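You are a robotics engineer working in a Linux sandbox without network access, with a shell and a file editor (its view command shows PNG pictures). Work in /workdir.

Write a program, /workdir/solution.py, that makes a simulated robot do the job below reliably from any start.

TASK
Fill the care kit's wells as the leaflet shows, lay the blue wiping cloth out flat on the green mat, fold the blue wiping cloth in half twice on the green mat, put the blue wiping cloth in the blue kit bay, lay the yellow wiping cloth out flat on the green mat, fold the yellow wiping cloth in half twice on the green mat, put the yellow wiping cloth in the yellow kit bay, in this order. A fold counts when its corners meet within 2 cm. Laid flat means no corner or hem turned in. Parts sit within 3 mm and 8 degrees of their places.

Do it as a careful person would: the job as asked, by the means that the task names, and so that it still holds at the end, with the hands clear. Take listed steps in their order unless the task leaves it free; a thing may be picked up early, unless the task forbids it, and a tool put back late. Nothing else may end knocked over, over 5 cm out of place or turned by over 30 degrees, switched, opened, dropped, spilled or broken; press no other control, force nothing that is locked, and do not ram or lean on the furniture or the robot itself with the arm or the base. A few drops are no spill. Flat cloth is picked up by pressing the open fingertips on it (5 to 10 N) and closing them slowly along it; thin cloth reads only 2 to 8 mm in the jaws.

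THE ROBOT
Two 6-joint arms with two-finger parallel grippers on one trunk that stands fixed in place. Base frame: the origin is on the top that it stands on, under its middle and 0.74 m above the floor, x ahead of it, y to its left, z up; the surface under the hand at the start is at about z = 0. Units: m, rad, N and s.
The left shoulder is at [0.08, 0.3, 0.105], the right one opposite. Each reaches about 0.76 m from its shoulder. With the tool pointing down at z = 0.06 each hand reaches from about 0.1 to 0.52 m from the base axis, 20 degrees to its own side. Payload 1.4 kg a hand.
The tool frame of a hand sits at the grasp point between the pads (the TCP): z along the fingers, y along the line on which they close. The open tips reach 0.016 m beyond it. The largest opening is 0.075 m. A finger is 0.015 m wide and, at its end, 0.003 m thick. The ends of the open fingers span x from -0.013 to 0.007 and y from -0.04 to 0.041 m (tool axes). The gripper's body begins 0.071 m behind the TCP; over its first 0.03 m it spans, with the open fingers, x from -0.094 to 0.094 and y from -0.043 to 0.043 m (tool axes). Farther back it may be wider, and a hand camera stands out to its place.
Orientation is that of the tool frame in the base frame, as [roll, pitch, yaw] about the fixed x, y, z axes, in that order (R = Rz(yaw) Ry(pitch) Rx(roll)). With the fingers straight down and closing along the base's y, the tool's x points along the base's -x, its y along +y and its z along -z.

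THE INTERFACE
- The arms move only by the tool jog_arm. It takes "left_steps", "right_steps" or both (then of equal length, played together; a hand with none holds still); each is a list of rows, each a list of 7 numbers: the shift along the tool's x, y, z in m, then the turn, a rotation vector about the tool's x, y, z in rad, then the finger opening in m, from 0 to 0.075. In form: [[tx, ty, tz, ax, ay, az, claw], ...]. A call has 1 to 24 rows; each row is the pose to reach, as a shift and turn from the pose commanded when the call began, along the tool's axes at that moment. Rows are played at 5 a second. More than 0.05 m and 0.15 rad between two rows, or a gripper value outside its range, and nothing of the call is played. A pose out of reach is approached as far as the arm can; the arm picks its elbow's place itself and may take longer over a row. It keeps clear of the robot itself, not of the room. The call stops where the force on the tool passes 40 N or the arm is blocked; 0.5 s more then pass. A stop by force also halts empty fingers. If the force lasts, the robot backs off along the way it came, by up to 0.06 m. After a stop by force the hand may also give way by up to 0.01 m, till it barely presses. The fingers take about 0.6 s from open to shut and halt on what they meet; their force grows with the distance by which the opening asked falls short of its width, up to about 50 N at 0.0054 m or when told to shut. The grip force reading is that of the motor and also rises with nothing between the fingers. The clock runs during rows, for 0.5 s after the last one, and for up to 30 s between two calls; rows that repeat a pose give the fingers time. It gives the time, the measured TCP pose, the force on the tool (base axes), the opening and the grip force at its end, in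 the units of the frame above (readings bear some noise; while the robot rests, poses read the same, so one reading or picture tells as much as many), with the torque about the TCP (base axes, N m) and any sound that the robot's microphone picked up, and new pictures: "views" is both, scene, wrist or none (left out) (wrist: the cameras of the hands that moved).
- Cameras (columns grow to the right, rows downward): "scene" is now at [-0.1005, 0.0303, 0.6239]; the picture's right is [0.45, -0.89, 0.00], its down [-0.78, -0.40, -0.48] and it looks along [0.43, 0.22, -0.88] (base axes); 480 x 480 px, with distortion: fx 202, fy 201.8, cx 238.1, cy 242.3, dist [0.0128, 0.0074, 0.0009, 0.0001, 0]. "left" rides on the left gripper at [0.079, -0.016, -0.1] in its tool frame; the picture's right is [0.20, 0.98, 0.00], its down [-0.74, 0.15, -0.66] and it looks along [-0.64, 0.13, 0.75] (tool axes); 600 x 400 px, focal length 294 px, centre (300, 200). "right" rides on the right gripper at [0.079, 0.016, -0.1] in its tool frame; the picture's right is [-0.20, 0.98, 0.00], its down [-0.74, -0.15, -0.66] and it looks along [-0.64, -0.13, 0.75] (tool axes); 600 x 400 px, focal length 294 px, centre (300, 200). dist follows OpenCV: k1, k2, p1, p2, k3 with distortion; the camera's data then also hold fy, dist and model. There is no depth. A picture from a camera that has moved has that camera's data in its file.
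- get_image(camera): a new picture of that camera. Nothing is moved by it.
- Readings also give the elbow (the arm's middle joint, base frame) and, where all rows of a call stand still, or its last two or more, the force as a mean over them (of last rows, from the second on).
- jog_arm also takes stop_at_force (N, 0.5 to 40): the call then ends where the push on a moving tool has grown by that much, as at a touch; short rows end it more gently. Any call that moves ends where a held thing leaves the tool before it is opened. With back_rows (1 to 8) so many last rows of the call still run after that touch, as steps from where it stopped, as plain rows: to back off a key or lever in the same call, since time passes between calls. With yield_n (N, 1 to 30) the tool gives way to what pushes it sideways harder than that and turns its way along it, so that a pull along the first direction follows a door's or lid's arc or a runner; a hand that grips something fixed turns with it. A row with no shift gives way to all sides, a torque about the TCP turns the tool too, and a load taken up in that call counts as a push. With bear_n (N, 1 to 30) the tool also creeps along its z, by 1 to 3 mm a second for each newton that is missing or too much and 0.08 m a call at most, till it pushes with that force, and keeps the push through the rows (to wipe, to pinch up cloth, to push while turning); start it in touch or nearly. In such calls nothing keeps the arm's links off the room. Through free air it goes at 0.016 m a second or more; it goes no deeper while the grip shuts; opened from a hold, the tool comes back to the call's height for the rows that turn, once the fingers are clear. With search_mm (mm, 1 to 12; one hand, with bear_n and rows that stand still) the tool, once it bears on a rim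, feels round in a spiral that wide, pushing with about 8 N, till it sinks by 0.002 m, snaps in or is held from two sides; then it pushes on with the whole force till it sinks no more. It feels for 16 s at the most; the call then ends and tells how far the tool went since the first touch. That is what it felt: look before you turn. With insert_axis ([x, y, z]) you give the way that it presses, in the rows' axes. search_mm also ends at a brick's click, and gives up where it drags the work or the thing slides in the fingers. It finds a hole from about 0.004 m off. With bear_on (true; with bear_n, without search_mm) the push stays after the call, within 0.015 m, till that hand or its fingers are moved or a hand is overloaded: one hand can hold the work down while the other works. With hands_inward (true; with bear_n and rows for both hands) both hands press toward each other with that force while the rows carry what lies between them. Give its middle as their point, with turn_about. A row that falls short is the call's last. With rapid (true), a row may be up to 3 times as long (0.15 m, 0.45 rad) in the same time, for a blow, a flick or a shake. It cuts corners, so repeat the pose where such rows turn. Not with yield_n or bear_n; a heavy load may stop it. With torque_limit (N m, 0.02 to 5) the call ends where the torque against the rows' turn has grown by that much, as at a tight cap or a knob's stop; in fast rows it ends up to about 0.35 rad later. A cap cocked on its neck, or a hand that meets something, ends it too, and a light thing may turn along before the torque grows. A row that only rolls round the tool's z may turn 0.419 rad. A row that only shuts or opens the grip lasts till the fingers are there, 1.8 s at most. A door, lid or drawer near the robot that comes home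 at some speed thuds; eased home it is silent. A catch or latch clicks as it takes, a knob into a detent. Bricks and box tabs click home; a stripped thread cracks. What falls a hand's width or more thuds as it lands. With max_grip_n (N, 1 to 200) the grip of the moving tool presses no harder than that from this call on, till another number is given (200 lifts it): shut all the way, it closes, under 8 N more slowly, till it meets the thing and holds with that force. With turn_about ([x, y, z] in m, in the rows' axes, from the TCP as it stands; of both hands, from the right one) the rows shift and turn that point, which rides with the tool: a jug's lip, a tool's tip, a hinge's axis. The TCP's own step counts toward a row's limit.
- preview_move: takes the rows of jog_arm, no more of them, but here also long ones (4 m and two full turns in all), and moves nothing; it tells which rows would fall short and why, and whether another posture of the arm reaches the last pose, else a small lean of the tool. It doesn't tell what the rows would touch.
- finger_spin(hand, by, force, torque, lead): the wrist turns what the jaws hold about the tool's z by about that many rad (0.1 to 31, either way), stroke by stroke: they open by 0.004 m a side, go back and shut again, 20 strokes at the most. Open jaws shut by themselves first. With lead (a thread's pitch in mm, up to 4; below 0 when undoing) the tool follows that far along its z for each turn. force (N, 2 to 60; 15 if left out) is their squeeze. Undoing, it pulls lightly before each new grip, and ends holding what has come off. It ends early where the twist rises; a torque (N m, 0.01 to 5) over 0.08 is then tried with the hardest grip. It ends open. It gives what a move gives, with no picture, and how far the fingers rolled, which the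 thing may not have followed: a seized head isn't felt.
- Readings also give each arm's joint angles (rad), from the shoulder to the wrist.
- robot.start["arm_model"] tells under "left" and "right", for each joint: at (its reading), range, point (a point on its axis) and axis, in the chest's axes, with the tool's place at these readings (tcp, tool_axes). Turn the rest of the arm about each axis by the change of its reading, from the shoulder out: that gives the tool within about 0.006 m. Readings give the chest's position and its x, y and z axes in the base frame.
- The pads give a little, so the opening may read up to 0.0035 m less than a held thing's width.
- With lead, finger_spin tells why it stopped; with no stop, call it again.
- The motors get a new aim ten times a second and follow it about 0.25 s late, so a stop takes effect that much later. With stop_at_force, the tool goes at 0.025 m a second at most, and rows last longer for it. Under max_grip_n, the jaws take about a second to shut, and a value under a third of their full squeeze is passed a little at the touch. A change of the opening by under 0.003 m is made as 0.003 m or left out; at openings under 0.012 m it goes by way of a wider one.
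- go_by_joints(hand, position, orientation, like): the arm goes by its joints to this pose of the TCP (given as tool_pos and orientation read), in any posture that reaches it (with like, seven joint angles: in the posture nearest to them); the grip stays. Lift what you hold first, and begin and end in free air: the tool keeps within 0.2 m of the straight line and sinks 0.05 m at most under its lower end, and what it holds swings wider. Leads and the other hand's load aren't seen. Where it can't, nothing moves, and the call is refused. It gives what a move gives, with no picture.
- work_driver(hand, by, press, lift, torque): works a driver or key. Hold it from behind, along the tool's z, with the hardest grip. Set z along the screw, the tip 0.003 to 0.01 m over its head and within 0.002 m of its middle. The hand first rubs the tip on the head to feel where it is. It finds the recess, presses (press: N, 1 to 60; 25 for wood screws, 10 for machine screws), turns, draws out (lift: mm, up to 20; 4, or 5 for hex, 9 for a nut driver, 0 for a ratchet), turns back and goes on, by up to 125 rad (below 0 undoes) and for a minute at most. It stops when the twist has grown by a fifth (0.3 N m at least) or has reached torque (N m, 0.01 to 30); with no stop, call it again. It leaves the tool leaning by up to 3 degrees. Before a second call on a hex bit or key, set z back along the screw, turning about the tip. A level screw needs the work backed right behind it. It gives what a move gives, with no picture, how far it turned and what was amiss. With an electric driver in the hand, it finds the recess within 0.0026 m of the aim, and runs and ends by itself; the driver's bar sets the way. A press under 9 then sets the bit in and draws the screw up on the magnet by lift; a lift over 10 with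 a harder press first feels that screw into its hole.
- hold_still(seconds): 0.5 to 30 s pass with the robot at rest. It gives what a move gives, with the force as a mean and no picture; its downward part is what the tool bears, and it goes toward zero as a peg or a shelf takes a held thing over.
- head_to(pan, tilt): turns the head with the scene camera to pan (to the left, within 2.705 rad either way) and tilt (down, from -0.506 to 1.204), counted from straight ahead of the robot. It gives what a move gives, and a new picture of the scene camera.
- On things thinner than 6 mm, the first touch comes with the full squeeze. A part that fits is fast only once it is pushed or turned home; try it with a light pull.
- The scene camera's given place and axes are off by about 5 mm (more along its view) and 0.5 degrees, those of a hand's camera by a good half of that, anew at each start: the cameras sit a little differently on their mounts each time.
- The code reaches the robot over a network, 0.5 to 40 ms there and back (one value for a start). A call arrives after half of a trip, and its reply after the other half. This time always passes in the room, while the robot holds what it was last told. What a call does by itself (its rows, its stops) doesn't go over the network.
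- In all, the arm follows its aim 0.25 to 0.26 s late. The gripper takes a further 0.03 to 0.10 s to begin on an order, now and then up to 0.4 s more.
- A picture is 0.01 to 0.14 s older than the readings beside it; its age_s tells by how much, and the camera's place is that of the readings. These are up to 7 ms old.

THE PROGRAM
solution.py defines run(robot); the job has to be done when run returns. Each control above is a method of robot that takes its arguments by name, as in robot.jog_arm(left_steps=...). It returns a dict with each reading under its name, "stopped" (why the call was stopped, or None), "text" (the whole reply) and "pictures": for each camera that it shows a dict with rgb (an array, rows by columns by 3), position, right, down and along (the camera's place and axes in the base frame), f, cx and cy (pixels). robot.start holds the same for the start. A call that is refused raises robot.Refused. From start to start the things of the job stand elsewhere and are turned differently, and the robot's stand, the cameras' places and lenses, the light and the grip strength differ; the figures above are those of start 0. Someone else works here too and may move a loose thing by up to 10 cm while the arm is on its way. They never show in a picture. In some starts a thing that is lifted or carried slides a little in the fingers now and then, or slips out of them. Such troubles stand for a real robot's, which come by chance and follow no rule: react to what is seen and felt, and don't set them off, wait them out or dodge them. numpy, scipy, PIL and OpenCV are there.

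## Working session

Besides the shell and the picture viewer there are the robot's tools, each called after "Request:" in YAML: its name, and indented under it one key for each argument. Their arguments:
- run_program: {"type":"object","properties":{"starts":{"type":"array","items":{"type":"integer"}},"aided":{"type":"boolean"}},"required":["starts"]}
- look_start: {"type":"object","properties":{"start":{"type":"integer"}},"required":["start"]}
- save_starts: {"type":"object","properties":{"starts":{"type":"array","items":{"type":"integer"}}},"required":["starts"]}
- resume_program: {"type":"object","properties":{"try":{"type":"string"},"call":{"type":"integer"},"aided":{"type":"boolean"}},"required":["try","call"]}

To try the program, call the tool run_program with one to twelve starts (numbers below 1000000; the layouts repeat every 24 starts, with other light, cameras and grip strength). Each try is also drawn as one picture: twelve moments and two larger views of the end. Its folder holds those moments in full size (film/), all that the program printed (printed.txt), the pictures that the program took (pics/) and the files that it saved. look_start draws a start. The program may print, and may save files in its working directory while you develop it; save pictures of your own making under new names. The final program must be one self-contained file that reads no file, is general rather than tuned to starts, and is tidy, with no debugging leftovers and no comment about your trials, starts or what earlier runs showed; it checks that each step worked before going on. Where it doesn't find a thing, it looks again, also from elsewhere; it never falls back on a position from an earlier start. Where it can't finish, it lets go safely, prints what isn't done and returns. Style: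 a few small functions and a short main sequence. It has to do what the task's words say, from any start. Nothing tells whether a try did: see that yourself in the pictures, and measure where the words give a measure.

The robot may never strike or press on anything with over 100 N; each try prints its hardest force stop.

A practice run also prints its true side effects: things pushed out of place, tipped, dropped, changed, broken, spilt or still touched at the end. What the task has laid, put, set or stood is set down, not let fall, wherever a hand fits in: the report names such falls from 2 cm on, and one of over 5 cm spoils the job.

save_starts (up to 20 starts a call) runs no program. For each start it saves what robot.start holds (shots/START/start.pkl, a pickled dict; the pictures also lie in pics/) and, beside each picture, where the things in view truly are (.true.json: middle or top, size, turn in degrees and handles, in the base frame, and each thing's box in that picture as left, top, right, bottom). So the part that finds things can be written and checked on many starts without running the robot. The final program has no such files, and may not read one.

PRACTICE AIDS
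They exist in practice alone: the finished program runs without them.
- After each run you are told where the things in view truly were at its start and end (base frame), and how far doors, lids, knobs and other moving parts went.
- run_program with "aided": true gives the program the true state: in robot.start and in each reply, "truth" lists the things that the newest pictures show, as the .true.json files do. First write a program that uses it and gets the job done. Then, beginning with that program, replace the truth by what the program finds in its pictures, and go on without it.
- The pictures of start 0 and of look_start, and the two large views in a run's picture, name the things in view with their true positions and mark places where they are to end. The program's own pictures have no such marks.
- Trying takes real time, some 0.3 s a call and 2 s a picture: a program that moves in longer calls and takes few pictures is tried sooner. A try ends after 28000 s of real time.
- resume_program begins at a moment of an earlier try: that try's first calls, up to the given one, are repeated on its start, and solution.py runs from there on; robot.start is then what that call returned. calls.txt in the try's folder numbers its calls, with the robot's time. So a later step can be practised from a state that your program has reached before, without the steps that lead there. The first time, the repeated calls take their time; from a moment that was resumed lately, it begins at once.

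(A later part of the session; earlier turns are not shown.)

```bash
cd /workdir && cat src/core.py
```

```text
"""Fills the care kit's wells, then spreads, folds and stows the two wiping cloths."""
import contextlib
import itertools
from collections import namedtuple

import cv2
import numpy as np
from scipy import ndimage
from scipy.interpolate import CubicHermiteSpline
from scipy.spatial import KDTree
from scipy.spatial.transform import Rotation

UP = np.array([0.0, 0.0, 1.0])
OPEN = 0.075
TIP = np.array([-0.003, 0.0, 0.016])
MAT_HALF, MAT_TOP = 0.185, 0.002

# The tray's frame lies midway between its bays: x towards the blue bay, y towards the wells.
TRAY_BOX, TRAY_TOP, TRAY_FLOOR = (-0.196, 0.196, -0.0985, 0.1825), 0.024, 0.0045
BAY_HALF, PAD_HALF, WELL_ROW, WELL_PLAY = 0.095, 0.091, 0.142, 0.0008
HIDDEN, SHADE, BLACK, WHITE, RED, ORANGE, YELLOW, GREEN, DEEP_GREEN, BLUE, PURPLE = range(11)
BAY_X = {BLUE: 0.097, YELLOW: -0.097}

# The parts in the leaflet's order. A band is (foot, top, half length, half width, colour).
Part = namedtuple("Part", "name well_x round grip_z bands")
PARTS = (
    Part("cleaner bottle", -0.1627, True, 0.058, ((0, .033, .021, .021, BLUE), (.033, .074, .021, .021, WHITE),
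                                                  (.074, .082, .021, .021, BLUE), (.094, .110, .011, .011, WHITE))),
    Part("defoamer bottle", -0.1038, True, 0.040, ((0, .023, .016, .016, ORANGE), (.023, .054, .016, .016, WHITE),
                                                   (.054, .061, .016, .016, ORANGE), (.070, .085, .010, .010, BLACK))),
    Part("test strip tube", -0.0528, True, 0.050, ((0, .029, .013, .013, YELLOW), (.029, .056, .013, .013, WHITE),
                                                   (.056, .062, .013, .013, YELLOW), (.062, .074, .014, .014, WHITE))),
    Part("grease pot", 0.0063, True, 0.022, ((0, .033, .023, .023, WHITE), (.033, .044, .024, .024, RED))),
    Part("drain stopper", 0.0712, True, 0.022, ((0, .027, .018, .018, BLACK), (.027, .040, .0203, .0203, BLACK))),
    Part("fuse case", 0.1242, False, 0.024, ((0, .036, .022, .011, PURPLE), (.036, .046, .023, .012, PURPLE))),
    Part("hand brush", 0.1722, False, 0.019, ((0, .028, .028, .015, DEEP_GREEN), (.028, .044, .025, .012, WHITE))),
)


class Trouble(Exception):
    """A step did not come out as it should."""


# ---------------------------------------------------------------- geometry

def frame(shift=(0, 0, 0), turn=(0, 0, 0)):
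    """Homogeneous transforms from shifts and rotation vectors; both may be stacks."""
    shift, turn = np.broadcast_arrays(np.asarray(shift, float), np.asarray(turn, float))
    out = np.zeros(shift.shape[:-1] + (4, 4))
    out[..., :3, :3] = Rotation.from_rotvec(turn.reshape(-1, 3).copy()).as_matrix().reshape(turn.shape + (3,))
    out[..., :3, 3], out[..., 3, 3] = shift, 1
    return out


def level(x, y, yaw=0.0, z=0.0):
    return frame((x, y, z), (0, 0, yaw))


def apply(pose, points):
    return np.asarray(points) @ np.swapaxes(pose[..., :3, :3], -1, -2) + (
        pose[..., :3, 3] if np.ndim(points) == 1 else pose[..., None, :3, 3])


def turn_of(pose):
    return Rotation.from_matrix(pose[..., :3, :3]).as_rotvec()


def raised(pose, by):
    return frame(UP * by) @ pose


def heading(vector):
    return np.arctan2(vector[..., 1], vector[..., 0])


def ahead(yaw):
    return np.stack([np.cos(yaw), np.sin(yaw), np.zeros_like(yaw)], -1)


def wrap(angle, period=2 * np.pi):
    return (angle + period / 2) % period - period / 2


def norm(vector):
    return np.linalg.norm(vector, axis=-1)


def unit(vector):
    return vector / (norm(vector)[..., None] + 1e-12)


def hand_pose(tip, yaw, tilt=0.0, cant=0.0):
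    """The tool with its fingertips at `tip` and its camera facing `yaw`. The fingers point that way by `tilt`,
    and to the right of it by `cant`."""
    yaw, tilt, cant = (np.asarray(angle, float)[..., None] for angle in (yaw, tilt, cant))
    return frame(tip, yaw * UP) @ frame(turn=cant * [-1, 0, 0]) @ frame(turn=(np.pi - tilt) * [0, 1, 0]) @ frame(-TIP)


def tip_of(pose):
    return apply(pose, TIP)


def between(first, last, count=8):
    """`count` poses on the straight way from `first` (left out) to `last`."""
    share = np.arange(1, count + 1)[:, None] / count
    step = np.linalg.inv(first) @ last
    return first @ frame(share * step[:3, 3], share * turn_of(step))


# ---------------------------------------------------------------- arms

class Arm:
    """One arm's kinematics, as read and as corrected by the errors that the pictures reveal."""
    JOINTS = [0, 1, 3, 4, 5, 6]
    STIFFNESS = np.array([80, 80, 80, 10, 10, 10])
    # Joint zeros, sag, backlash, the base's place and the camera's mount.
    ERROR_SPREAD = np.r_[.008, .012, .015, .03, .03, .03, [.015] * 3, [.05] * 3, [.002] * 6,
                         [.003] * 3, .006, .015, .004, [.003] * 3, [.005] * 3]

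    def __init__(self, side, start, errors):
        self.side, self.errors = side, errors
        model, chest = start["arm_model"][side], np.array(start["chest position"])
        self.at, self.limits, self.axes = (np.array(model[key])[self.JOINTS] for key in ("at", "range", "axis"))
        self.points = np.array(model["point"])[self.JOINTS] + chest
        self.tool = frame(model["tcp"] + chest, Rotation.from_matrix(np.transpose(model["tool_axes"])).as_rotvec())
        self.base = self.points[0] * [1, 1, 0]
        self.straighten()
        self.read(start)
        self.mount = np.linalg.inv(self.chain(self.q)[-1] @ self.tool) @ camera_pose(start["pictures"][side])
        self.command, self.goal, self.grip = self.q, self.q, OPEN

    def straighten(self):
        """Restates the model with the arm pointing ahead and the wrist in its plane, as `inverse` needs it."""
        straight = np.r_[0, self.at[1:4], self.limits[4].mean(), 0]
        links = self.chain(straight)
        self.points = np.array([apply(link, point) for link, point in zip(links, self.points)])
        self.axes = np.array([link[:3, :3] @ axis for link, axis in zip(links, self.axes)])
        self.at, self.tool = straight, links[-1] @ self.tool
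        self.wrist = self.points[5] + self.axes[5] * ((self.points[4] - self.points[5]) @ self.axes[5])

    def read(self, reply):
        self.q = np.array(reply[self.side + "_joint angles"])[self.JOINTS]
        self.width = reply[self.side + "_gripper_width"]

    def chain(self, q):
        turns = frame(self.points, (q - self.at)[..., None] * self.axes) @ frame(-self.points)
        return list(itertools.accumulate(np.moveaxis(turns, -3, 0), np.matmul))

    def inverse(self, pose):
        """Joint angles for poses as read; NaN where the arm is too short."""
        wrist = apply(pose @ np.linalg.inv(self.tool), self.wrist) - self.base
        swing = heading(wrist)
        rest = (np.linalg.inv(frame(turn=swing[..., None] * UP) @ self.tool) @ pose)[..., :3, :3]
        pitch = np.arctan2(rest[..., 0, 2], rest[..., 2, 2])
        yaw, roll = np.arcsin(-rest[..., 1, 2].clip(-1, 1)), np.arctan2(rest[..., 1, 0], rest[..., 1, 1])
        knots = (np.vstack([self.points[1:4], self.wrist]) - self.base) @ [1, 0, 1j]
        upper, fore, hand = np.diff(knots)
        span = norm(wrist[..., :2]) + 1j * wrist[..., 2] - hand * np.exp(-1j * pitch) - knots[0]
        with np.errstate(invalid="ignore"):
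            bend = np.arccos((abs(upper) ** 2 + abs(span) ** 2 - abs(fore) ** 2) / (2 * abs(upper) * abs(span)))
            elbow = abs(upper) * np.exp(1j * (np.angle(span) + bend))
            first, second = np.angle(upper / elbow), np.angle(fore / (span - elbow))
        signs = np.sign([self.axes[0, 2], 1, 1, 1, self.axes[4] @ self.tool[:3, 0], self.axes[5] @ self.tool[:3, 2]])
        return self.at + signs * np.stack([swing, first, second - first, pitch - second, yaw, roll], -1)

    def levers(self, q, spot):
        """The joints' torques for each newton that pulls down at this spot of the hand."""
        links = self.chain(q)
        return np.stack([np.cross(apply(links[-1], spot) - apply(link, point), link[..., :3, :3] @ axis)[..., 2]
                         for link, point, axis in zip(links, self.points, self.axes)], -1)

    def true_pose(self, q, errors=None, lag=0.0):
        zero, sag, backlash, base, _ = np.split(self.errors if errors is None else errors, 5, -1)
        levers = self.levers(q, self.wrist + 0.06 * self.tool[:3, 2])
        bent = self.chain(q + zero + sag * levers + backlash * np.tanh(lag / 0.002))[-1] @ self.tool
        return frame(self.base + base[..., :3], base[..., 3:]) @ frame(-self.base) @ bent

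    def camera(self, errors):
        mount = frame(errors[..., 24:27], errors[..., 27:30])
        return self.true_pose(self.q, errors, self.command - self.q) @ self.mount @ mount

    @property
    def pose(self):
        """Where the tool truly is."""
        return self.true_pose(self.q, lag=self.command - self.q)

    @property
    def aim(self):
        """Where the tool was last sent."""
        return self.true_pose(self.goal)

    def solve(self, pose):
        """Joint angles that truly bring the tool to these poses."""
        q = self.inverse(pose)
        for _ in range(3):
            near = np.where(np.isnan(q), self.at, q)
            q = self.inverse(self.chain(near)[-1] @ self.tool @ np.linalg.inv(self.true_pose(near)) @ pose)
        return q

    def room(self, pose):
        """How far (rad) the joints stay from their ends at these poses; below zero where they are out of reach."""
        q = self.solve(pose)
        return np.nan_to_num(np.minimum(q - self.limits[:, 0] - [0, 0, .2, 0, .2, 0],
                                        self.limits[:, 1] - q - [0, 0, .2, 0, .2, 0]).min(-1), nan=-9.0)

    def unwound(self, pose, room):
        """These poses, turned about the fingers as far as the wrist's roll needs."""
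        for _ in range(2):
            roll = self.inverse(pose)[..., 5]
            pose = pose @ frame(TIP, (roll.clip(*self.limits[5] + [room, -room]) - roll)[..., None]
                                * (self.axes[5] @ self.tool[:3, :3])) @ frame(-TIP)
        return pose

    def leaned(self, pose, room=0.04):
        """These poses, with the fingers leaning in or out about their tips as far as the joints need."""
        tip = tip_of(pose)
        leans = np.multiply.outer(np.radians(sorted(range(-40, 100), key=abs)), unit(np.cross(tip - self.base, UP)))
        poses = self.unwound(frame(tip, leans) @ frame(-tip) @ pose, room + 0.07)
        fits = self.room(poses) > room
        if not fits.any(0).all():
            raise Trouble(f"the {self.side} hand does not reach {tip[~fits.any(0)][0].round(2)}")
        return np.take_along_axis(poses, fits.argmax(0)[None, ..., None, None], 0)[0]

    def rows(self, path, grips):
        steps = np.linalg.inv(self.chain(self.command)[-1] @ self.tool) @ self.chain(path)[-1] @ self.tool
        return np.c_[steps[:, :3, 3], turn_of(steps), np.clip(grips, 0, OPEN)].tolist()


# ---------------------------------------------------------------- pictures

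def camera_pose(picture):
    axes = np.transpose([picture["right"], picture["down"], picture["along"]])
    return frame(picture["position"], Rotation.from_matrix(axes).as_rotvec())


def colour_labels(rgb):
    hue, saturation, value = cv2.split(cv2.cvtColor(rgb / np.float32(255), cv2.COLOR_RGB2HSV))
    by_hue = np.array([RED, ORANGE, YELLOW, GREEN, BLUE, PURPLE, RED], np.uint8)
    labels = by_hue[np.digitize(hue, [9, 33, 75, 180, 238, 310])]
    plain = (saturation < np.where(labels == BLUE, 0.42, 0.3)) | (saturation * value < np.where(labels == BLUE, .13, .08))
    labels[plain] = np.where(value[plain] < 0.43, BLACK, WHITE)
    if (labels == GREEN).sum() > 2000:
        labels[(labels == GREEN) & (saturation > np.percentile(saturation[labels == GREEN], 30) + 0.15)] = DEEP_GREEN
    return labels


def finger_corners(width, side):
    """The corners of one finger in the tool's frame."""
    ends = (((-0.008, 0.002), 0.003, 0.016), ((-0.075, 0.010), 0.026, -0.062), ((-0.09, 0.008), 0.022, -0.085))
    return np.array([(x, side * (width / 2 + y), z) for xs, thick, z in ends for x in xs for y in (0, thick)])


class View:
    """A picture with its colours labelled and its camera's true pose."""

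    def __init__(self, picture, arm=None):
        self.focal = np.array([picture["f"], picture.get("fy", picture["f"])])
        self.centre = np.array([picture["cx"], picture["cy"]]) - 0.5
        self.pose, rgb = camera_pose(picture), np.ascontiguousarray(picture["rgb"])
        if "dist" in picture:
            matrix = np.vstack([np.c_[np.diag(self.focal), self.centre], [0, 0, 1]])
            rgb = cv2.undistort(rgb, matrix, np.array(picture["dist"], float))
        self.rgb = cv2.GaussianBlur(rgb.astype(np.float32), (0, 0), 0.7)
        self.labels = colour_labels(self.rgb)
        if arm:
            self.hide_hand(self.pose @ np.linalg.inv(arm.mount @ frame(arm.errors[24:27], arm.errors[27:])), arm.width)

    def hide_hand(self, tool, width):
        near = np.zeros(self.labels.shape, np.uint8)
        near[int(0.8 * len(near)):] = 1
        for side in (-1, 1):
            outline = self.project(apply(tool, finger_corners(width, side)))
            cv2.fillConvexPoly(near, cv2.convexHull(outline.astype(np.int32)), 1)
        dark = (self.labels == BLACK) & (cv2.dilate(near, np.ones((21, 21))) > 0)
        self.labels[dark | (cv2.erode(near, np.ones((13, 13))) > 0)] = HIDDEN

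    @property
    def eye(self):
        return self.pose[:3, 3]

    def project(self, points, pose=None):
        local = apply(np.linalg.inv(self.pose if pose is None else pose), points)
        return (local[..., :2] / np.maximum(local[..., 2:], 1e-4) * self.focal + self.centre).clip(-9999, 9999)

    def ground(self, pixels, height):
        """Where the rays through these pixels meet the level `height`."""
        flat = (np.asarray(pixels, float) - self.centre) / self.focal
        rays = np.concatenate([flat, np.ones_like(flat[..., :1])], -1) @ self.pose[:3, :3].T
        return self.eye + rays * (height - self.eye[2]) / np.minimum(rays[..., 2:], -1e-3)

    def label_at(self, pixels):
        column, row = np.moveaxis(np.rint(pixels).astype(int), -1, 0)
        rows, columns = self.labels.shape
        inside = (column >= 0) & (column < columns) & (row >= 0) & (row < rows)
        return np.where(inside, self.labels[row.clip(0, rows - 1), column.clip(0, columns - 1)], HIDDEN)

    def edges(self, points, tangents, outward, colours, reach):
        """Seeks each model point's edge within `reach` pixels. SHADE stands for an edge that is darker inside.

        Gives which edges were found, their pixels and their normals."""
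        pixels = self.project(points)
        normals = unit((self.project(points + 1e-4 * tangents) - pixels) @ [[0, 1], [-1, 0]])
        normals *= np.sign(((self.project(points + 1e-4 * outward) - pixels) * normals).sum(1))[:, None]
        offsets = np.arange(-np.ceil(reach) - 3, np.ceil(reach) + 3.1, 0.5)
        track = (pixels[:, None] + normals[:, None] * offsets[:, None]).astype(np.float32)
        rgb, labels = cv2.remap(self.rgb, track, None, cv2.INTER_LINEAR), self.label_at(track)
        change, inner, outer, own = rgb[:, 7:-5] - rgb[:, 5:-7], labels[:, :-12], labels[:, 12:], colours[:, None]
        strength = np.where(own == SHADE, change.mean(2), np.abs(change) @ [0.3, 0.5, 0.2])
        fits = np.where(own == SHADE, np.maximum(inner, outer) <= WHITE,
                        (inner == own) & ((outer != own) | (own == DEEP_GREEN)))
        fits &= (np.minimum(inner, outer) != HIDDEN) & (strength >= ndimage.maximum_filter1d(strength, 3).clip(4))
        best = np.where(fits, strength, 0)[:, 1:-1].argmax(1) + 1
        every = np.arange(len(points))
        before, peak, after = (strength[every, best + k] for k in (-1, 0, 1))
        offset = offsets[best + 6] + 0.25 * (before - after) / np.minimum(before - 2 * peak + after, -1e-6)
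        found = fits[every, best]
        return found, (pixels + normals * offset[:, None])[found], normals[found]


def robust_step(slopes, misses, stiffness, drift, reach):
    """A change of parameters that removes the pixel misses, held back by a prior and deaf to outliers."""
    step = np.zeros(len(drift))
    for scale in reach * np.array([1, 0.5, 0.25, 0.15, 0.15]):
        weights = 1 / (1 + ((misses + slopes @ step) / scale) ** 2) ** 2 / max(1, reach / 4) ** 2
        certainty = stiffness + slopes.T @ (slopes * weights[:, None])
        step = -np.linalg.solve(certainty, slopes.T @ (weights * misses) + stiffness @ drift)
    return step, certainty


def box_outline(left, right, near, far, count):
    """Points on a rectangle's sides, clear of its corners, and their outward directions."""
    outward = np.repeat(ahead(np.arange(4) * np.pi / 2).round(), count, 0)
    square = outward + np.cross(UP, outward) * np.tile(np.linspace(-0.85, 0.85, count), 4)[:, None]
    return square * [(right - left) / 2, (far - near) / 2, 0] + [(left + right) / 2, (near + far) / 2, 0], outward


def mat_edges(eye):
    points, outward = box_outline(-MAT_HALF, MAT_HALF, -MAT_HALF, MAT_HALF, 40)
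    points[:, 2] = np.where(((eye - points) * outward).sum(1) < 0, MAT_TOP, 0)
    return points, outward, np.full(len(points), GREEN)


def tray_edges(eye):
    points, outward = box_outline(*TRAY_BOX, 30)
    points[:, 2] = np.where(((eye - points) * outward).sum(1) < 0, TRAY_TOP, 0)
    edges = [(points, outward, SHADE)]
    for colour, x in BAY_X.items():
        points, outward = box_outline(x - PAD_HALF, x + PAD_HALF, -PAD_HALF, PAD_HALF, 16)
        seen = ((eye - points) * outward).sum(1) < 0.1 * eye[2]
        edges.append((points[seen] + UP * TRAY_FLOOR, outward[seen], colour))
    for part in PARTS:
        along, across = np.add(part.bands[0][2:4], WELL_PLAY)
        ring = ahead(np.arange(20) * np.pi / 10)
        points, outward = (ring * along, ring) if part.round else box_outline(-across, across, -along, along, 5)
        edges.append((points + [part.well_x, WELL_ROW, TRAY_TOP], outward, SHADE))
    points, outward, colours = zip(*edges)
    return np.vstack(points), np.vstack(outward), np.repeat(colours, [len(group) for group in points])


# ---------------------------------------------------------------- the robot at its table

class Rig:
    """Moves the arms and takes pictures. Each picture of the mat or the tray refines one joint estimate of
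    their places and of the arms' and cameras' errors."""
    LEFT, RIGHT, SCENE, MAT, TRAY, SHOT = (slice(a, b) for a, b in itertools.pairwise((0, 30, 60, 66, 69, 72, 78)))
    SPREAD = np.r_[Arm.ERROR_SPREAD, Arm.ERROR_SPREAD, .006, .006, .012, [.01] * 3, [.02, .02, .06] * 2,
                   [.0007] * 3, [.003] * 3]

    def __init__(self, robot):
        self.robot = robot
        self.state, self.doubt = np.zeros(len(self.SPREAD)), np.diag(self.SPREAD ** 2)
        self.left = Arm("left", robot.start, self.state[self.LEFT])
        self.right = Arm("right", robot.start, self.state[self.RIGHT])
        self.arms = (self.left, self.right)

    @property
    def mat(self):
        return level(*self.state[self.MAT])

    @property
    def tray(self):
        return level(*self.state[self.TRAY])

    def snap(self, arm=None):
        name = arm.side if arm else "scene"
        return View(self.robot.get_image(camera=name)["pictures"][name], arm)

    def look(self, arm=None):
        return self.register(self.snap(arm), arm)

    def register(self, view, arm):
        """Fits the edges of the mat and the tray to the view, and gives it back with its true pose."""
        given = view.pose

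        def camera(state):
            scene, shot = state[..., self.SCENE], state[..., self.SHOT]
            pose = (arm.camera(state[..., self.LEFT if arm is self.left else self.RIGHT]) if arm
                    else given @ frame(scene[..., :3], scene[..., 3:]))
            return pose @ frame(shot[..., :3], shot[..., 3:])

        self.state[self.SHOT] = self.doubt[self.SHOT] = self.doubt[:, self.SHOT] = 0
        self.doubt[self.SHOT, self.SHOT] = np.diag(self.SPREAD[self.SHOT] ** 2)
        prior, stiffness = self.state.copy(), np.linalg.inv(self.doubt)
        for reach in (32, 16, 8, 4, 3, 2.5):
            states = self.state + 1e-6 * np.eye(len(prior) + 1, len(prior), -1)
            cameras = camera(states)
            view.pose = cameras[0]
            misses = np.hstack([self.edge_misses(view, cameras, states[:, part], model, reach)
                                for part, model in ((self.MAT, mat_edges), (self.TRAY, tray_edges))])
            slopes = (misses[1:] - misses[0]).T / 1e-6
            expected = np.sqrt(((slopes @ self.doubt) * slopes).sum(1))
            likely = np.abs(misses[0] - slopes @ (self.state - prior)) < 3.5 * expected + 1
            step, certainty = robust_step(slopes[likely], misses[0, likely], stiffness, self.state - prior, reach)
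            self.state += step
        self.doubt, view.pose = np.linalg.inv(certainty), camera(self.state)
        return view

    @staticmethod
    def edge_misses(view, cameras, places, model, reach):
        places = frame(places * [1, 1, 0], places * UP)
        local, outward, colours = model(apply(np.linalg.inv(places[0]), view.eye))
        if reach > 8:
            local, outward, colours = (values[colours != SHADE] for values in (local, outward, colours))
        outward = outward @ places[0, :3, :3].T
        found, pixels, normals = view.edges(apply(places[0], local), np.cross(UP, outward), outward, colours, reach)
        return ((view.project(apply(places, local[found]), cameras) - pixels) * normals).sum(-1)

    def jog(self, **arguments):
        try:
            reply = self.robot.jog_arm(**arguments)
        except self.robot.Refused as refusal:
            raise Trouble(f"the robot refused a move: {refusal}") from refusal
        for arm in self.arms:
            arm.read(reply)
        return reply

    def rebase(self, arm):
        """Makes the measured pose the commanded one, after a move that the robot has cut short."""
        pose = arm.chain(arm.q)[-1] @ arm.tool
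        with contextlib.suppress(self.robot.Refused):
            self.robot.go_by_joints(hand=arm.side, position=pose[:3, 3].tolist(),
                                    orientation=Rotation.from_matrix(pose[:3, :3]).as_euler("xyz").tolist())

    def play(self, paths, grips=None, trimmed=False, **options):
        """Plays joint paths, one for each arm that moves. `trimmed` keeps the correction that `settle` found."""
        count = len(next(iter(paths.values())))
        grips = {arm: np.broadcast_to((grips or {}).get(arm, arm.grip), count) for arm in paths}
        trims = {arm: (arm.command - arm.goal) * trimmed for arm in paths}
        paths = {arm: np.clip(path, *(arm.limits + [0.005, -0.005]).T) for arm, path in paths.items()}
        for chunk in np.array_split(np.arange(count), -(-count // 24)):
            rows = {arm.side + "_steps": arm.rows(path[chunk] + trims[arm], grips[arm][chunk])
                    for arm, path in paths.items()}
            reply = self.jog(**rows, **options)
            short = "out of reach" in reply["text"]
            stopped = reply["stopped"] or short and "the robot cut a move short"
            for arm, path in paths.items():
                if short:
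                    self.rebase(arm)
                arm.goal, arm.grip = arm.q if stopped else path[chunk[-1]], grips[arm][chunk[-1]]
                arm.command = arm.q if stopped else arm.goal + trims[arm]
            if stopped:
                raise Trouble(stopped)

    def follow(self, paths, speed=0.15, grips=None, rest=0, **options):
        """Plays finely spaced joint paths at this speed of the faster hand, then rests for so many rows."""
        if any(np.isnan(path).any() for path in paths.values()):
            raise Trouble("a move leads out of reach")
        tools = np.array([arm.chain(path)[-1] @ arm.tool for arm, path in paths.items()])
        steps = np.linalg.inv(tools[:, :-1]) @ tools[:, 1:]
        turns = norm(turn_of(steps.reshape(-1, 4, 4))).reshape(len(paths), -1)
        clock = np.r_[0, np.cumsum(np.maximum(norm(steps[..., :3, 3]) * 5 / speed, turns / 0.13).max(0) + 1e-9)]
        ticks = np.r_[np.linspace(0, clock[-1], int(clock[-1]) + 2)[1:], [clock[-1]] * rest]
        self.play({arm: np.transpose([np.interp(ticks, clock, angles) for angles in path.T])
                   for arm, path in paths.items()}, grips, **options)

    def move(self, ways, room=None, **options):
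        """Takes the hands in straight lines through their poses. With `room`, they lean wherever the reach needs it."""
        poses = {arm: np.concatenate([*map(between, [arm.aim, *way], way)]) for arm, way in ways.items()}
        self.follow({arm: np.vstack([arm.goal, arm.solve(way if room is None else arm.leaned(way, room))])
                     for arm, way in poses.items()}, **options)

    def swing(self, poses, grips=None):
        """Takes each arm to its pose by turning the joints evenly; for free air."""
        self.follow({arm: np.linspace(arm.command, arm.solve(pose), 30) for arm, pose in poses.items()}, 0.23, grips, 1)

    def set_grip(self, arm, widths, **options):
        self.play({arm: np.tile(arm.goal, (len(widths), 1))}, {arm: widths}, trimmed=True, **options)

    def press(self, arms, force):
        """Has the fingertips bear straight down with this force, by winding up the soft joints."""
        goals = {arm: arm.goal for arm in arms}
        self.play({arm: goal + np.outer((0.5, 1), force * arm.levers(goal, apply(arm.tool, TIP)) / arm.STIFFNESS)
                   for arm, goal in goals.items()})
        for arm, goal in goals.items():
            arm.goal = goal

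    def settle(self, arm, pose):
        """Works the joints' friction and the load's sag off, until the fingertips are at the pose."""
        goal = arm.solve(pose)
        for _ in range(4):
            if norm(apply(arm.pose, TIP) - apply(pose, TIP)) < 0.0012:
                break
            self.play({arm: (arm.command + 0.7 * np.clip(goal - arm.q, -0.03, 0.03))[None]})
        arm.goal = goal

    def viewpoint(self, arm, eye, target):
        """A pose that shows `target` in the free part of the hand's picture, from `eye` or a little lower."""
        for drop in np.arange(0, 0.15, 0.02):
            place = np.asarray(eye) - UP * drop
            sight = unit(np.asarray(target) - place)
            facing = Rotation.align_vectors([sight], [[0, -0.22, 1]])[0].as_rotvec()
            rolls = np.linspace(0, 2 * np.pi, 72, endpoint=False)[:, None] * sight
            poses = frame(place, rolls) @ frame(turn=facing) @ np.linalg.inv(arm.mount)
            poses = poses[arm.room(poses) > 0.04]
            if len(poses):
                return poses[np.abs(arm.solve(poses) - arm.goal).max(1).argmin()]
        raise Trouble(f"the {arm.side} camera cannot look at {np.round(target, 2)}")

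    def look_from(self, arm, eye, target):
        self.swing({arm: self.viewpoint(arm, eye, target)}, {arm: OPEN})
        return self.look(arm)


def patches(view, colour, height):
    """The patches of one colour on the table, seen at that height, as (area, points), the largest first."""
    step = 0.004
    grid = np.stack(np.meshgrid(np.arange(0, 0.65, step), np.arange(-0.5, 0.95, step), [height]), -1)[:, :, 0]
    marks, count = ndimage.label(ndimage.binary_opening(view.label_at(view.project(grid)) == colour))
    found = [grid[marks == mark] for mark in range(1, count + 1)]
    return sorted(((len(points) * step ** 2, points) for points in found), key=lambda patch: -patch[0])


def find_square(view, colour, side, fill):
    """The middle and the turn of a square patch of that colour and size, or None."""
    for area, points in patches(view, colour, MAT_TOP):
        middle, sides, angle = cv2.minAreaRect(points[:, :2].astype(np.float32))
        if np.abs(np.divide(sides, side) - 1).max() < 0.17 and area > fill * np.prod(sides):
            return np.r_[middle, wrap(np.radians(angle), np.pi / 2)]
    return None


def find_mat_and_tray(rig):
    """Finds both in the scene camera's picture, with the left arm turned out of its way."""
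    rig.robot.head_to(pan=0.35, tilt=1.0)
    rig.move({arm: [arm.leaned(raised(arm.aim, 0.1))] for arm in rig.arms})
    squares = {}
    for swing in (-0.7, 0.9, -0.95, 0.5):
        rig.swing({rig.left: hand_pose(rig.left.base + 0.48 * ahead(swing) + 0.2 * UP, swing, 0.65)})
        view = rig.snap()
        for colour, side, fill in ((GREEN, 2 * MAT_HALF, 0.6), (BLUE, 2 * PAD_HALF, 0.7), (YELLOW, 2 * PAD_HALF, 0.7)):
            square = find_square(view, colour, side, fill)
            if square is not None:
                squares[colour] = square
        if len(squares) == 3 and abs(norm((squares[BLUE] - squares[YELLOW])[:2]) - 2 * BAY_X[BLUE]) < 0.03:
            rig.state[rig.MAT] = squares[GREEN]
            rig.state[rig.TRAY] = *(squares[BLUE] + squares[YELLOW])[:2] / 2, heading(squares[BLUE] - squares[YELLOW])
            return rig.register(view, None)
    raise Trouble("the mat and the tray were not found")
```

```bash
cd /workdir && cat src/cloth.py
```

```text
# ---------------------------------------------------------------- seeing the cloths

SIDE, CELL = 0.295, 0.002
TABLE = np.stack(np.meshgrid(np.arange(-0.1, 0.7, CELL), np.arange(-0.5, 0.8, CELL), [0.004]), -1)[:, :, 0]
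Corner = namedtuple("Corner", "index point inward merit")


def rest_pose(arm):
    swing = 0.55 * np.sign(arm.base[1])
    return hand_pose(arm.base + 0.3 * ahead(swing) + 0.2 * UP, swing, 0.4)


def overlook(rig, centre):
    """The table's colours as a hand sees them from above, with open and with shut jaws so that they hide less."""
    arm, other = rig.arms if centre[1] > 0 else rig.arms[::-1]
    swings = np.sign(arm.axes[0, 2]) * heading(centre - arm.base) + np.linspace(-0.6, 0.6, 13)
    postures = np.array(list(itertools.product(swings, np.linspace(-0.6, 0.45, 8), np.linspace(0.7, 1.7, 6), [1.45],
                                               np.linspace(1.0, 2.15, 6), [-1.9, -1.5, -1.1, 1.1, 1.5, 1.9])))
    cameras = arm.true_pose(postures) @ arm.mount
    local = apply(np.linalg.inv(cameras), centre + 0.26 * ahead(np.pi / 4 + np.arange(4) * np.pi / 2))
    crowding = (np.abs(local[..., :2] / local[..., 2:].clip(0.01) + [0, 0.14]) / [1.0, 0.53]).max((1, 2))
    cost = (3 * crowding.clip(0.97) + norm(cameras[:, :3, 3] - centre - 0.38 * UP)
            + 0.02 * np.abs(postures - arm.goal).max(1))
    rig.swing({arm: arm.true_pose(postures[cost.argmin()]), other: rest_pose(other)}, {arm: 0})
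    shut = rig.snap(arm)
    rig.set_grip(arm, [OPEN])
    view = rig.look(arm)
    covered = [ndimage.binary_dilation(each.labels == HIDDEN, iterations=4) for each in (view, shut)]
    view.labels = np.select([~covered[0], ~covered[1]], [view.labels, shut.labels], HIDDEN)
    return view.label_at(view.project(TABLE))


def cloth_outline(rig, labels, colour):
    """The outline of the largest patch of that colour outside the tray, counter-clockwise and evenly spaced."""
    mask = (labels == colour) & (floor_height(rig, TABLE) <= MAT_TOP)
    mask = ndimage.binary_opening(ndimage.binary_closing(mask, iterations=2), np.ones((2, 2)))
    contours = cv2.findContours(mask.astype(np.uint8), cv2.RETR_EXTERNAL, cv2.CHAIN_APPROX_NONE)[0]
    contour = max(contours, key=cv2.contourArea, default=None)
    if contour is None or cv2.contourArea(contour) * CELL ** 2 < 0.06 * SIDE ** 2:
        return None
    points = ndimage.gaussian_filter1d(TABLE[contour[::-1, 0, 1], contour[::-1, 0, 0]], 1, axis=0, mode="wrap")
    run = np.cumsum(norm(points - np.roll(points, 1, 0)))
    return np.transpose([np.interp(np.arange(0, run[-1], CELL), run, values, period=run[-1]) for values in points.T])


def area_of(outline):
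    return cv2.contourArea(outline[:, :2].astype(np.float32))


def middle_of(outline):
    return (outline.min(0) + outline.max(0)) / 2


def likely_places(rig, colour, guess):
    """Where to seek the cloth: at `guess`, then where the head sees it, then all over the table."""
    if guess is not None:
        yield guess
    rig.swing({arm: rest_pose(arm) for arm in rig.arms})
    view = rig.look()
    if (rough := cloth_outline(rig, view.label_at(view.project(TABLE)), colour)) is not None:
        yield middle_of(rough)
    yield from apply(rig.mat, [(0, 0, 0), (0, -0.3, 0), (-0.17, -0.3, 0), (0, -0.55, 0)])


def sight_cloth(rig, colour, guess=None):
    """The cloth's outline from above; what one view hides of it is taken from the next."""
    for centre in likely_places(rig, colour, guess):
        labels = HIDDEN
        for aside in ((0, 0, 0), (-0.05, 0.04, 0), (0.05, -0.04, 0), (0.04, 0.06, 0)):
            labels = np.where(labels == HIDDEN, overlook(rig, centre + aside), labels)
            if (outline := cloth_outline(rig, labels, colour)) is None:
                break
            if norm(middle_of(outline) - centre) > 0.13:
                labels = HIDDEN
            elif KDTree(TABLE[labels == HIDDEN]).query(outline)[0].min() > 0.006:
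                break
            centre = middle_of(outline)
        if outline is not None:
            return outline
    raise Trouble("it is not to be seen")


def corners_of(outline):
    """The outline's sharp points; they lie on the hem. Their merit is highest where they look like true corners."""
    def wedge(count):
        before, after = (unit(np.roll(outline, way * count, 0) - np.roll(outline, way * 2, 0)) for way in (1, -1))
        return (heading(before) - heading(after)) % (2 * np.pi), unit(before + after)

    (near, _), (angle, inward), (far, _) = wedge(6), wedge(12), wedge(24)
    sharpness = near + angle
    peaks = (sharpness == ndimage.minimum_filter1d(sharpness, 17, mode="wrap")) & (angle < 2.5)
    merit = 1 - (np.abs(near - 1.65) + np.abs(angle - 1.6) + 0.5 * np.abs(far - 1.57).clip(max=0.6)) / 1.5
    return [Corner(index, outline[index], inward[index], merit[index]) for index in np.flatnonzero(peaks)]


def rectangle_of(outline):
    """The corners of the four-sided shape whose sides follow the outline, and how far the outline strays from it."""
    box = np.c_[cv2.boxPoints(cv2.minAreaRect(outline[:, :2].astype(np.float32))), outline[:4, 2]]
    for _ in range(2):
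        sides = np.linspace(box, np.roll(box, -1, 0), 60, axis=1)
        side, spot = np.divmod(norm(outline[:, None] - sides.reshape(-1, 3)).argmin(1), 60)
        groups = [outline[(side == index) & (spot > 3) & (spot < 56), :2] for index in range(4)]
        if min(map(len, groups)) < 10:
            return box, np.inf
        lines = np.array([cv2.fitLine(group.astype(np.float32), cv2.DIST_L1, 0, 1e-4, 1e-3).ravel() for group in groups])
        lines = np.cross(np.c_[lines[:, :2], np.zeros(4)], np.c_[lines[:, 2:], np.ones(4)])
        crossings = np.cross(np.roll(lines, 1, 0), lines)
        box[:, :2] = crossings[:, :2] / crossings[:, 2:]
    apart = norm(outline[:, None] - np.linspace(box, np.roll(box, -1, 0), 100).reshape(-1, 3))
    return box, max(apart.min(0).max(), apart.min(1).max())


# ---------------------------------------------------------------- handling the cloths

CORNER_DEPTH, PINCH_GAP, PINCH_FORCE, BRUSH_SLOPE, CANT = 0.026, 0.007, 7, 0.036, 0.7
# A cloth is laid out a little askew on the mat, which brings its far right corner nearer to the right arm.
LAID_OUT = level(0.002, -0.003, -0.1)
SQUARE = SIDE / 2 * np.array([(-1, 1, 0), (-1, -1, 0), (1, -1, 0), (1, 1, 0)])
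# The first fold's top layer unrolls beyond the hands, and runs ahead of the lower one in the second fold.
TOP_LEAD = np.array([-0.005, -0.004, 0])
POLE = np.array([-0.03, 0, 0])
Pinch = namedtuple("Pinch", "pose point inward depth step cost")


def pinches_at(rig, arm, point, inward, depth=CORNER_DEPTH, step=0.0):
    """The ways, one for each side that the camera can be on, to pinch the cloth's edge at this point.

    The inner fingertip is `depth` inside the edge, and `step` higher than the outer one."""
    tip = point + inward * (depth - PINCH_GAP) / 2
    tip[2] = floor_height(rig, tip)
    turns, tilts = np.radians(np.mgrid[-40:41:5, -20:35:3].reshape(2, -1))
    stowed = {part: well_pose(rig, part) for part in PARTS}
    ways = []
    for side in (-1, 1):
        poses = hand_pose(tip, heading(inward) + side * np.pi / 2 + turns, tilts, side * step / (depth + PINCH_GAP))
        points = apply(poses, hand_points(OPEN))
        fits = (np.minimum(arm.room(poses), arm.room(raised(poses, 0.02))) > 0.06) & (
            norm((points - POLE)[..., :2]).min(1) > 0.1) & (norm((points - arm.base)[..., :2]).min(1) > 0.065) & (
            clearance(poses, hand_points(OPEN), stowed) > 0.01)
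        cost = np.where(fits, 2 * turns ** 2 + 0.7 * tilts ** 2, np.inf)
        if fits.any():
            pose = poses[cost.argmin()]
            ways.append(Pinch(pose, point, ahead(heading(inward) + turns[cost.argmin()]), depth, step, cost.min()))
    return ways


def arms_apart(rig, left, right):
    """The least distance between the two hands and forearms at these poses."""
    clouds = []
    for arm, pose in zip(rig.arms, (left, right)):
        links = arm.chain(arm.solve(pose))
        knots = np.array([*(apply(links[joint], arm.points[joint]) for joint in (2, 3)), apply(pose, (-0.044, 0, -0.09))])
        bones = np.linspace(knots[:-1], knots[1:], 8).reshape(-1, 1, 3) + 0.04 * np.vstack([np.eye(3), -np.eye(3)])
        clouds.append(np.vstack([apply(pose, hand_points(OPEN)[::5]), bones.reshape(-1, 3)]))
    return norm(clouds[0][:, None] - clouds[1]).min()


def glide(rig, ways, **options):
    """Like `move`, with the fingers leaning wherever the reach demands it."""
    rig.move({arm: arm.leaned(np.array(poses), 0.055) for arm, poses in ways.items()}, room=0.03, **options)


def come_down(rig, poses, widths):
    rig.swing({arm: arm.leaned(raised(pose, 0.08)) for arm, pose in poses.items()}, widths)
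    glide(rig, {arm: [raised(pose, 0.015), pose] for arm, pose in poses.items()}, speed=0.09)


def ease_off(rig, arms, height):
    """Lifts pressing fingertips straight up from where friction has kept them, so that nothing is dragged."""
    paths = {}
    for arm in arms:
        shifts = (tip_of(arm.pose) - tip_of(arm.aim)) * [1, 1, 0] + np.outer(np.linspace(0, height, 4), UP)
        paths[arm] = np.vstack([arm.command, arm.solve(arm.leaned(frame(shifts) @ arm.aim))])
    rig.follow(paths, 0.1)


def holds_cloth(arm, least=0.0003):
    return arm.grip == 0 and arm.width > least


def check_held(arms):
    for arm in arms:
        if not holds_cloth(arm):
            raise Trouble(f"the {arm.side} hand holds no cloth")


def nip(rig, pinches):
    """Presses the open fingertips down astride the edge, shuts them slowly and lifts them a little."""
    come_down(rig, {arm: way.pose for arm, way in pinches.items()},
              {arm: way.depth + PINCH_GAP for arm, way in pinches.items()})
    for _ in range(4):
        with contextlib.suppress(Trouble):  # The robot stops if the rising cloth touches the pads and leaves them again.
            rig.press(pinches, PINCH_FORCE)
            widths = np.r_[np.arange(max(arm.width for arm in pinches), 0.0119, -0.004), 0, 0]
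            # Layers slide on each other, so on more than one the hand follows the outer finger inward.
            shifts = {arm: np.outer(bool(way.step) * (way.depth + 3 * PINCH_GAP - widths) / 2, way.inward)
                      for arm, way in pinches.items()}
            rig.play({arm: arm.solve(frame(shifts[arm]) @ way.pose) for arm, way in pinches.items()},
                     dict.fromkeys(pinches, widths), True)
            break
    for _ in range(2):
        with contextlib.suppress(Trouble):
            ease_off(rig, pinches, 0.012)
            break


def pinch(rig, pinches):
    """Takes the cloth's edge. A hand that comes up empty tries again, turned aside and a little deeper."""
    nip(rig, pinches)
    for arm, way in pinches.items():
        for turn, deeper in ((-0.55, 0.004), (0.55, 0.006)):
            if not holds_cloth(arm, 0.001):
                release(rig, [arm])
                inward = ahead(heading(way.inward) + turn)
                ways = pinches_at(rig, arm, way.point + 0.012 * (way.inward - inward), inward, way.depth + deeper, way.step)
                nip(rig, {arm: max(ways or [way], key=lambda each: each.pose[:, 0] @ way.pose[:, 0])})
    check_held(pinches)


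def release(rig, arms):
    """Opens the jaws and draws them off the cloth along the fingers."""
    glide(rig, {arm: [arm.aim] for arm in arms}, grips=dict.fromkeys(arms, 0.014), rest=1)
    glide(rig, {arm: [arm.aim @ frame(-0.014 * UP)] for arm in arms}, speed=0.06)
    glide(rig, {arm: [arm.aim @ frame(-0.03 * UP), raised(arm.aim @ frame(-0.04 * UP), 0.04)] for arm in arms},
          grips=dict.fromkeys(arms, 0.04), speed=0.1)


def smooth(rig, point, inward, start=0.042, stroke=0.06):
    """Pins the cloth with one finger, `start` inside its edge, while the other one brushes out over that edge."""
    arm = rig.left
    way = min(pinches_at(rig, arm, point + inward * (start - stroke + PINCH_GAP), inward, stroke - PINCH_GAP),
              key=lambda each: each.cost)
    middle = tip_of(way.pose)
    pose = frame(middle + way.inward * stroke / 2, np.cross(UP, way.inward) * BRUSH_SLOPE) @ frame(-middle) @ way.pose
    come_down(rig, {arm: pose}, {arm: 0})
    rig.press([arm], 4)
    widths = np.linspace(0, stroke, 11)[1:]
    rig.play({arm: arm.solve(frame(np.outer(widths / 2, BRUSH_SLOPE * UP - way.inward)) @ pose)}, {arm: widths}, True)
    ease_off(rig, [arm], 0.06)


def drag(rig, point, shift):
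    """Slides the top layer along under the shut fingertips."""
    arm = rig.left
    pose = arm.leaned(hand_pose(np.r_[point[:2], MAT_TOP], heading(point - arm.base), 0), 0.1)
    come_down(rig, {arm: pose}, {arm: 0})
    rig.press([arm], 2)
    goal = tip_of(arm.pose) + shift
    for _ in range(2):
        glide(rig, {arm: [frame((goal - tip_of(arm.pose)) * [1, 1, 0]) @ arm.aim]}, speed=0.03, trimmed=True)
    ease_off(rig, [arm], 0.06)


def yaw_of(arm, pose):
    """Where the hand's camera faces, counted on past a half turn as far as the wrist is wound."""
    swing = heading(tip_of(pose) - arm.base)
    return swing + wrap(heading(pose[:, 1]) - np.pi / 2 - swing)


def yaws_abreast(rig, left, right):
    """The yaws of the hands at these poses, once the line between them has been turned to run from right to left."""
    turn = wrap(np.pi / 2 - heading(tip_of(left) - tip_of(right)))
    return turn + np.array([yaw_of(rig.left, left), yaw_of(rig.right, right)])


def choose_pair(rig, outline, luck):
    """Pinches for both hands, best at the two ends of a hem that was not laid down last; None if there are none."""
    corners = corners_of(outline)
    ways = [[(corner, way) for corner in corners for way in pinches_at(rig, arm, corner.point, corner.inward)]
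            for arm in rig.arms]
    merits = {corner.index: corner.merit + luck.normal(0, 0.15) for corner in corners}
    pairs = []
    for (first, left), (second, right) in itertools.product(*ways):
        line, yaws = first.point - second.point, yaws_abreast(rig, left.pose, right.pose)
        around = CELL * abs(wrap(first.index - second.index, len(outline)))
        hem = abs(norm(line) - SIDE) < 0.035 and around < 1.15 * norm(line)
        diagonal = norm(line) > SIDE + 0.035 and min(first.merit, second.merit) > 0.5
        again = norm(apply(rig.mat @ LAID_OUT, SQUARE[:2]) - [first.point, second.point]).max() < 0.05
        merit = (merits[first.index] + merits[second.index] + 1.2 * hem - 1.5 * diagonal - again
                 + 4 * min(norm(line), 0.26) + 0.3 * unit(line)[1]
                 - left.cost - right.cost - np.sum(0.2 * (yaws < 0) + 0.5 * (np.abs(yaws) > np.pi)))
        if norm(line) > 0.15 and unit(line)[1] > -0.3 + 0.6 * (line[0] > 0):
            pairs.append((merit, left, right))
    for _, left, right in sorted(pairs, key=lambda pair: -pair[0]):
        hovers = (arm.leaned(raised(way.pose, 0.12)) for arm, way in zip(rig.arms, (left, right)))
        if min(arms_apart(rig, left.pose, right.pose), arms_apart(rig, *hovers)) > 0.06:
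            return dict(zip(rig.arms, (left, right)))
    return None


def lay_by_two(rig, pinches):
    """Lifts the cloth by two points, draws it taut between them and trails it back over the mat."""
    pinch(rig, pinches)
    line = tip_of(rig.left.aim) - tip_of(rig.right.aim)
    yaws = np.radians(np.where(yaws_abreast(rig, rig.left.aim, rig.right.aim) > 0, (48, 135), (-70, -35)))

    def hold(span, *places, **options):
        places, cants = np.hsplit(np.array(places), [3])
        glide(rig, {arm: rig.mat @ LAID_OUT @ hand_pose(places + (0, min(0, 0.15 - span / 2) + side * span / 2, 0),
                                                        yaw, 0, np.sign(yaw) * cants[:, 0])
                    for arm, side, yaw in zip(rig.arms, (1, -1), yaws)}, **options)
        check_held(pinches)
        return norm(tip_of(rig.left.pose) - tip_of(rig.right.pose))

    glide(rig, {arm: [raised(arm.aim, 0.12)] for arm in rig.arms})
    for span in np.arange(max(norm(line) - 0.01, 0.2), 1.5 * SIDE, 0.012):
        taut = hold(span, (0.08, -0.03, 0.33, 0))
        if span - taut > 0.006:
            break
    hold(taut, (0.24, 0, 0.32, 0), rest=2)
    hold(taut - 0.003, (-0.05, 0, 0.04, 0.7 * CANT), (-0.137, 0, 0.01, CANT), speed=0.13)
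    release(rig, rig.arms)


def trail(rig, arm):
    """Lets the cloth hang from one hand, so that its folds fall open, and trails it over the mat."""
    places = np.array([(0.11, -0.4, 0.44), (0.11, -0.4, 0.37), (0.03, -0.04, 0.07), (0.02, 0, 0.006)])
    places[:, 1] += 0.13 if arm is rig.left else -0.06
    glide(rig, {arm: [raised(arm.aim, max(0, 0.16 - arm.aim[2, 3])), *rig.mat @ hand_pose(places, 0.3)]}, speed=0.2)
    release(rig, [arm])


def lay_by_one(rig, outline, luck):
    ways = [(corner.merit - way.cost + luck.normal(0, 0.15), arm, way) for corner in corners_of(outline)
            for arm in rig.arms for way in pinches_at(rig, arm, corner.point, corner.inward)]
    if not ways:
        raise Trouble("no edge of it is within reach")
    _, arm, way = max(ways, key=lambda each: each[0])
    rig.swing({other: rest_pose(other) for other in rig.arms if other is not arm})
    pinch(rig, {arm: way})
    trail(rig, arm)


def set_down(rig):
    """Lays whatever cloth a hand still holds aloft on the mat, lets go of it and lifts both hands clear."""
    carrier = next((arm for arm in rig.arms if holds_cloth(arm) and tip_of(arm.pose)[2] > 0.04), None)
    for arm in sorted(rig.arms, key=lambda arm: arm is carrier):
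        with contextlib.suppress(Trouble):
            trail(rig, arm) if arm is carrier else release(rig, [arm])
        with contextlib.suppress(Trouble):
            rise(rig, arm)
            if carrier:
                rig.swing({arm: rest_pose(arm)})


def sides_of(box):
    return norm(box - np.roll(box, -1, 0))


def box_of(rig, outline):
    """The corners of the outline's rectangle, as near left, near right, far right, far left."""
    box = rectangle_of(outline)[0]
    return box[np.argsort((heading(box - box.mean(0)) - heading(rig.mat[:, 1])) % (2 * np.pi))]


def smooth_out(rig, colour, outline):
    """Smooths the blunt corners of a cloth that lies open in its place. Gives its outline and whether it is flat."""
    for rounds in range(3):
        box, stray = box_of(rig, outline), rectangle_of(outline)[1]
        if stray > 0.03 or norm(box - apply(rig.mat @ LAID_OUT, SQUARE)).max() > 0.025:
            break
        if stray < 0.01 and sides_of(box).min() > SIDE - 0.012:
            return outline, True
        blunt = box[norm(box[:, None] - outline).min(1) > 0.009]
        if rounds == 2 or not len(blunt):
            break
        for corner in blunt:
            smooth(rig, corner, unit(box.mean(0) - corner))
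        outline = sight_cloth(rig, colour, box.mean(0))
    return outline, False


def spread(rig, colour, luck, guess=None):
    """Lays the cloth out again and again until it lies flat on the mat; gives its outline."""
    last = 0
    for _ in range(14):
        outline, flat = smooth_out(rig, colour, sight_cloth(rig, colour, guess))
        if flat:
            return outline
        pair = area_of(outline) > min(last + 0.05 * SIDE ** 2, 0.6 * SIDE ** 2) and choose_pair(rig, outline, luck)
        try:
            lay_by_two(rig, pair) if pair else lay_by_one(rig, outline, luck)
            guess, last = rig.mat[:3, 3], area_of(outline) if pair else 0
        except Trouble as trouble:
            print(trouble)
            set_down(rig)
            guess = middle_of(outline)
    raise Trouble("it would not lie flat")


def arch(first, last, profile, yaw, turn=0.0):
    """Hand poses between two points, from a profile of shares of the way and heights. The hand rolls over on the way."""
    shares, heights = np.transpose(profile)
    return hand_pose(first + np.outer(shares, last - first) + np.outer(heights, UP), yaw + turn * shares, 0, -CANT * shares)


def corner_tip(outline, corner, inward):
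    depths = (outline - corner) @ inward
    return outline[depths < depths.min() + 0.003].mean(0) - inward * (depths.min() + 0.003) / 2


def fold_across(rig, outline):
    """Brings the near corners on to the far ones, a hand on each."""
    box = box_of(rig, outline)
    inward = unit(box.mean(0) - box)
    pinches = {arm: min(pinches_at(rig, arm, corner_tip(outline, corner, way), way), key=lambda each: each.pose[1, 0])
               for arm, corner, way in zip(rig.arms, box, inward)}
    pinch(rig, pinches)
    yaws = np.array([yaw_of(arm, way.pose) for arm, way in pinches.items()])
    turns = wrap(heading(inward[[3, 2]]) - np.pi / 2 - [0.2, 0] - yaws)

    def carry(inset, *profile, **options):
        ends = box + np.sqrt(2) * inset * inward
        glide(rig, {arm: arch(ends[index], ends[3 - index] + TOP_LEAD, profile, yaws[index], turns[index])
                    for index, arm in enumerate(rig.arms)}, **options)
        check_held(rig.arms)

    carry(0.008, (0.05, 0.025), (0.3, 0.08), (0.5, 0.09), speed=0.1, rest=1)
    taut = norm(tip_of(rig.left.pose) - tip_of(rig.right.pose))
    carry((SIDE - taut) / 2 + 0.002, (0.6, 0.065), (0.85, 0.022), (1, 0.008), speed=0.06, rest=4)
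    release(rig, rig.arms)


def fold_along(rig, outline):
    """Brings the left edge on to the right one, held near the first fold, where its two layers stay together."""
    arm, box = rig.left, box_of(rig, outline)
    first, last = box[[0, 1]] + 0.25 * (box[[3, 2]] - box[[0, 1]])
    way = min(pinches_at(rig, arm, first, unit(last - first), 0.032, 0.0035), key=lambda each: each.pose[0, 0])
    pinch(rig, {arm: way})
    profile = (0.05, 0.025), (0.25, 0.044), (0.5, 0.05), (0.7, 0.04), (0.87, 0.028), (1, 0.012)
    glide(rig, {arm: arch(first + 0.024 * way.inward, last - 0.022 * way.inward, profile, yaw_of(arm, way.pose))},
          speed=0.08, rest=3)
    check_held([arm])
    release(rig, [arm])


def put_in_bay(rig, colour, outline):
    """Takes the folded cloth by the middle of its last fold and draws it in a curve over the tray's rim into its bay."""
    arm, box = rig.left, box_of(rig, outline)
    spine, hems = box[[0, 3]].mean(0), box[[1, 2]].mean(0)
    pinch(rig, {arm: min(pinches_at(rig, arm, spine, unit(hems - spine), 0.034, 0.005), key=lambda way: way.pose[0, 0])})
    start, bay = tip_of(arm.aim), rig.tray @ level(BAY_X[colour], 0, 0, TRAY_FLOOR)
    last = norm(hems - spine) / 2 - 0.014
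    rim = apply(bay, (0, -0.12, 0.06))
    curve = CubicHermiteSpline((0, 1), (start, rim), 0.13 * np.array([unit(spine - hems) + 0.3 * UP, bay[:3, 1]]))
    shares = np.linspace(0.1, 1, 10)
    glide(rig, {arm: [*hand_pose(curve(shares), heading(curve(shares, 1)) - np.pi / 2),
                      *bay @ hand_pose([(0, last - 0.04, 0.04), (0, last, 0.012)], 0)]}, speed=0.08, rest=2)
    check_held([arm])
    release(rig, [arm])
```

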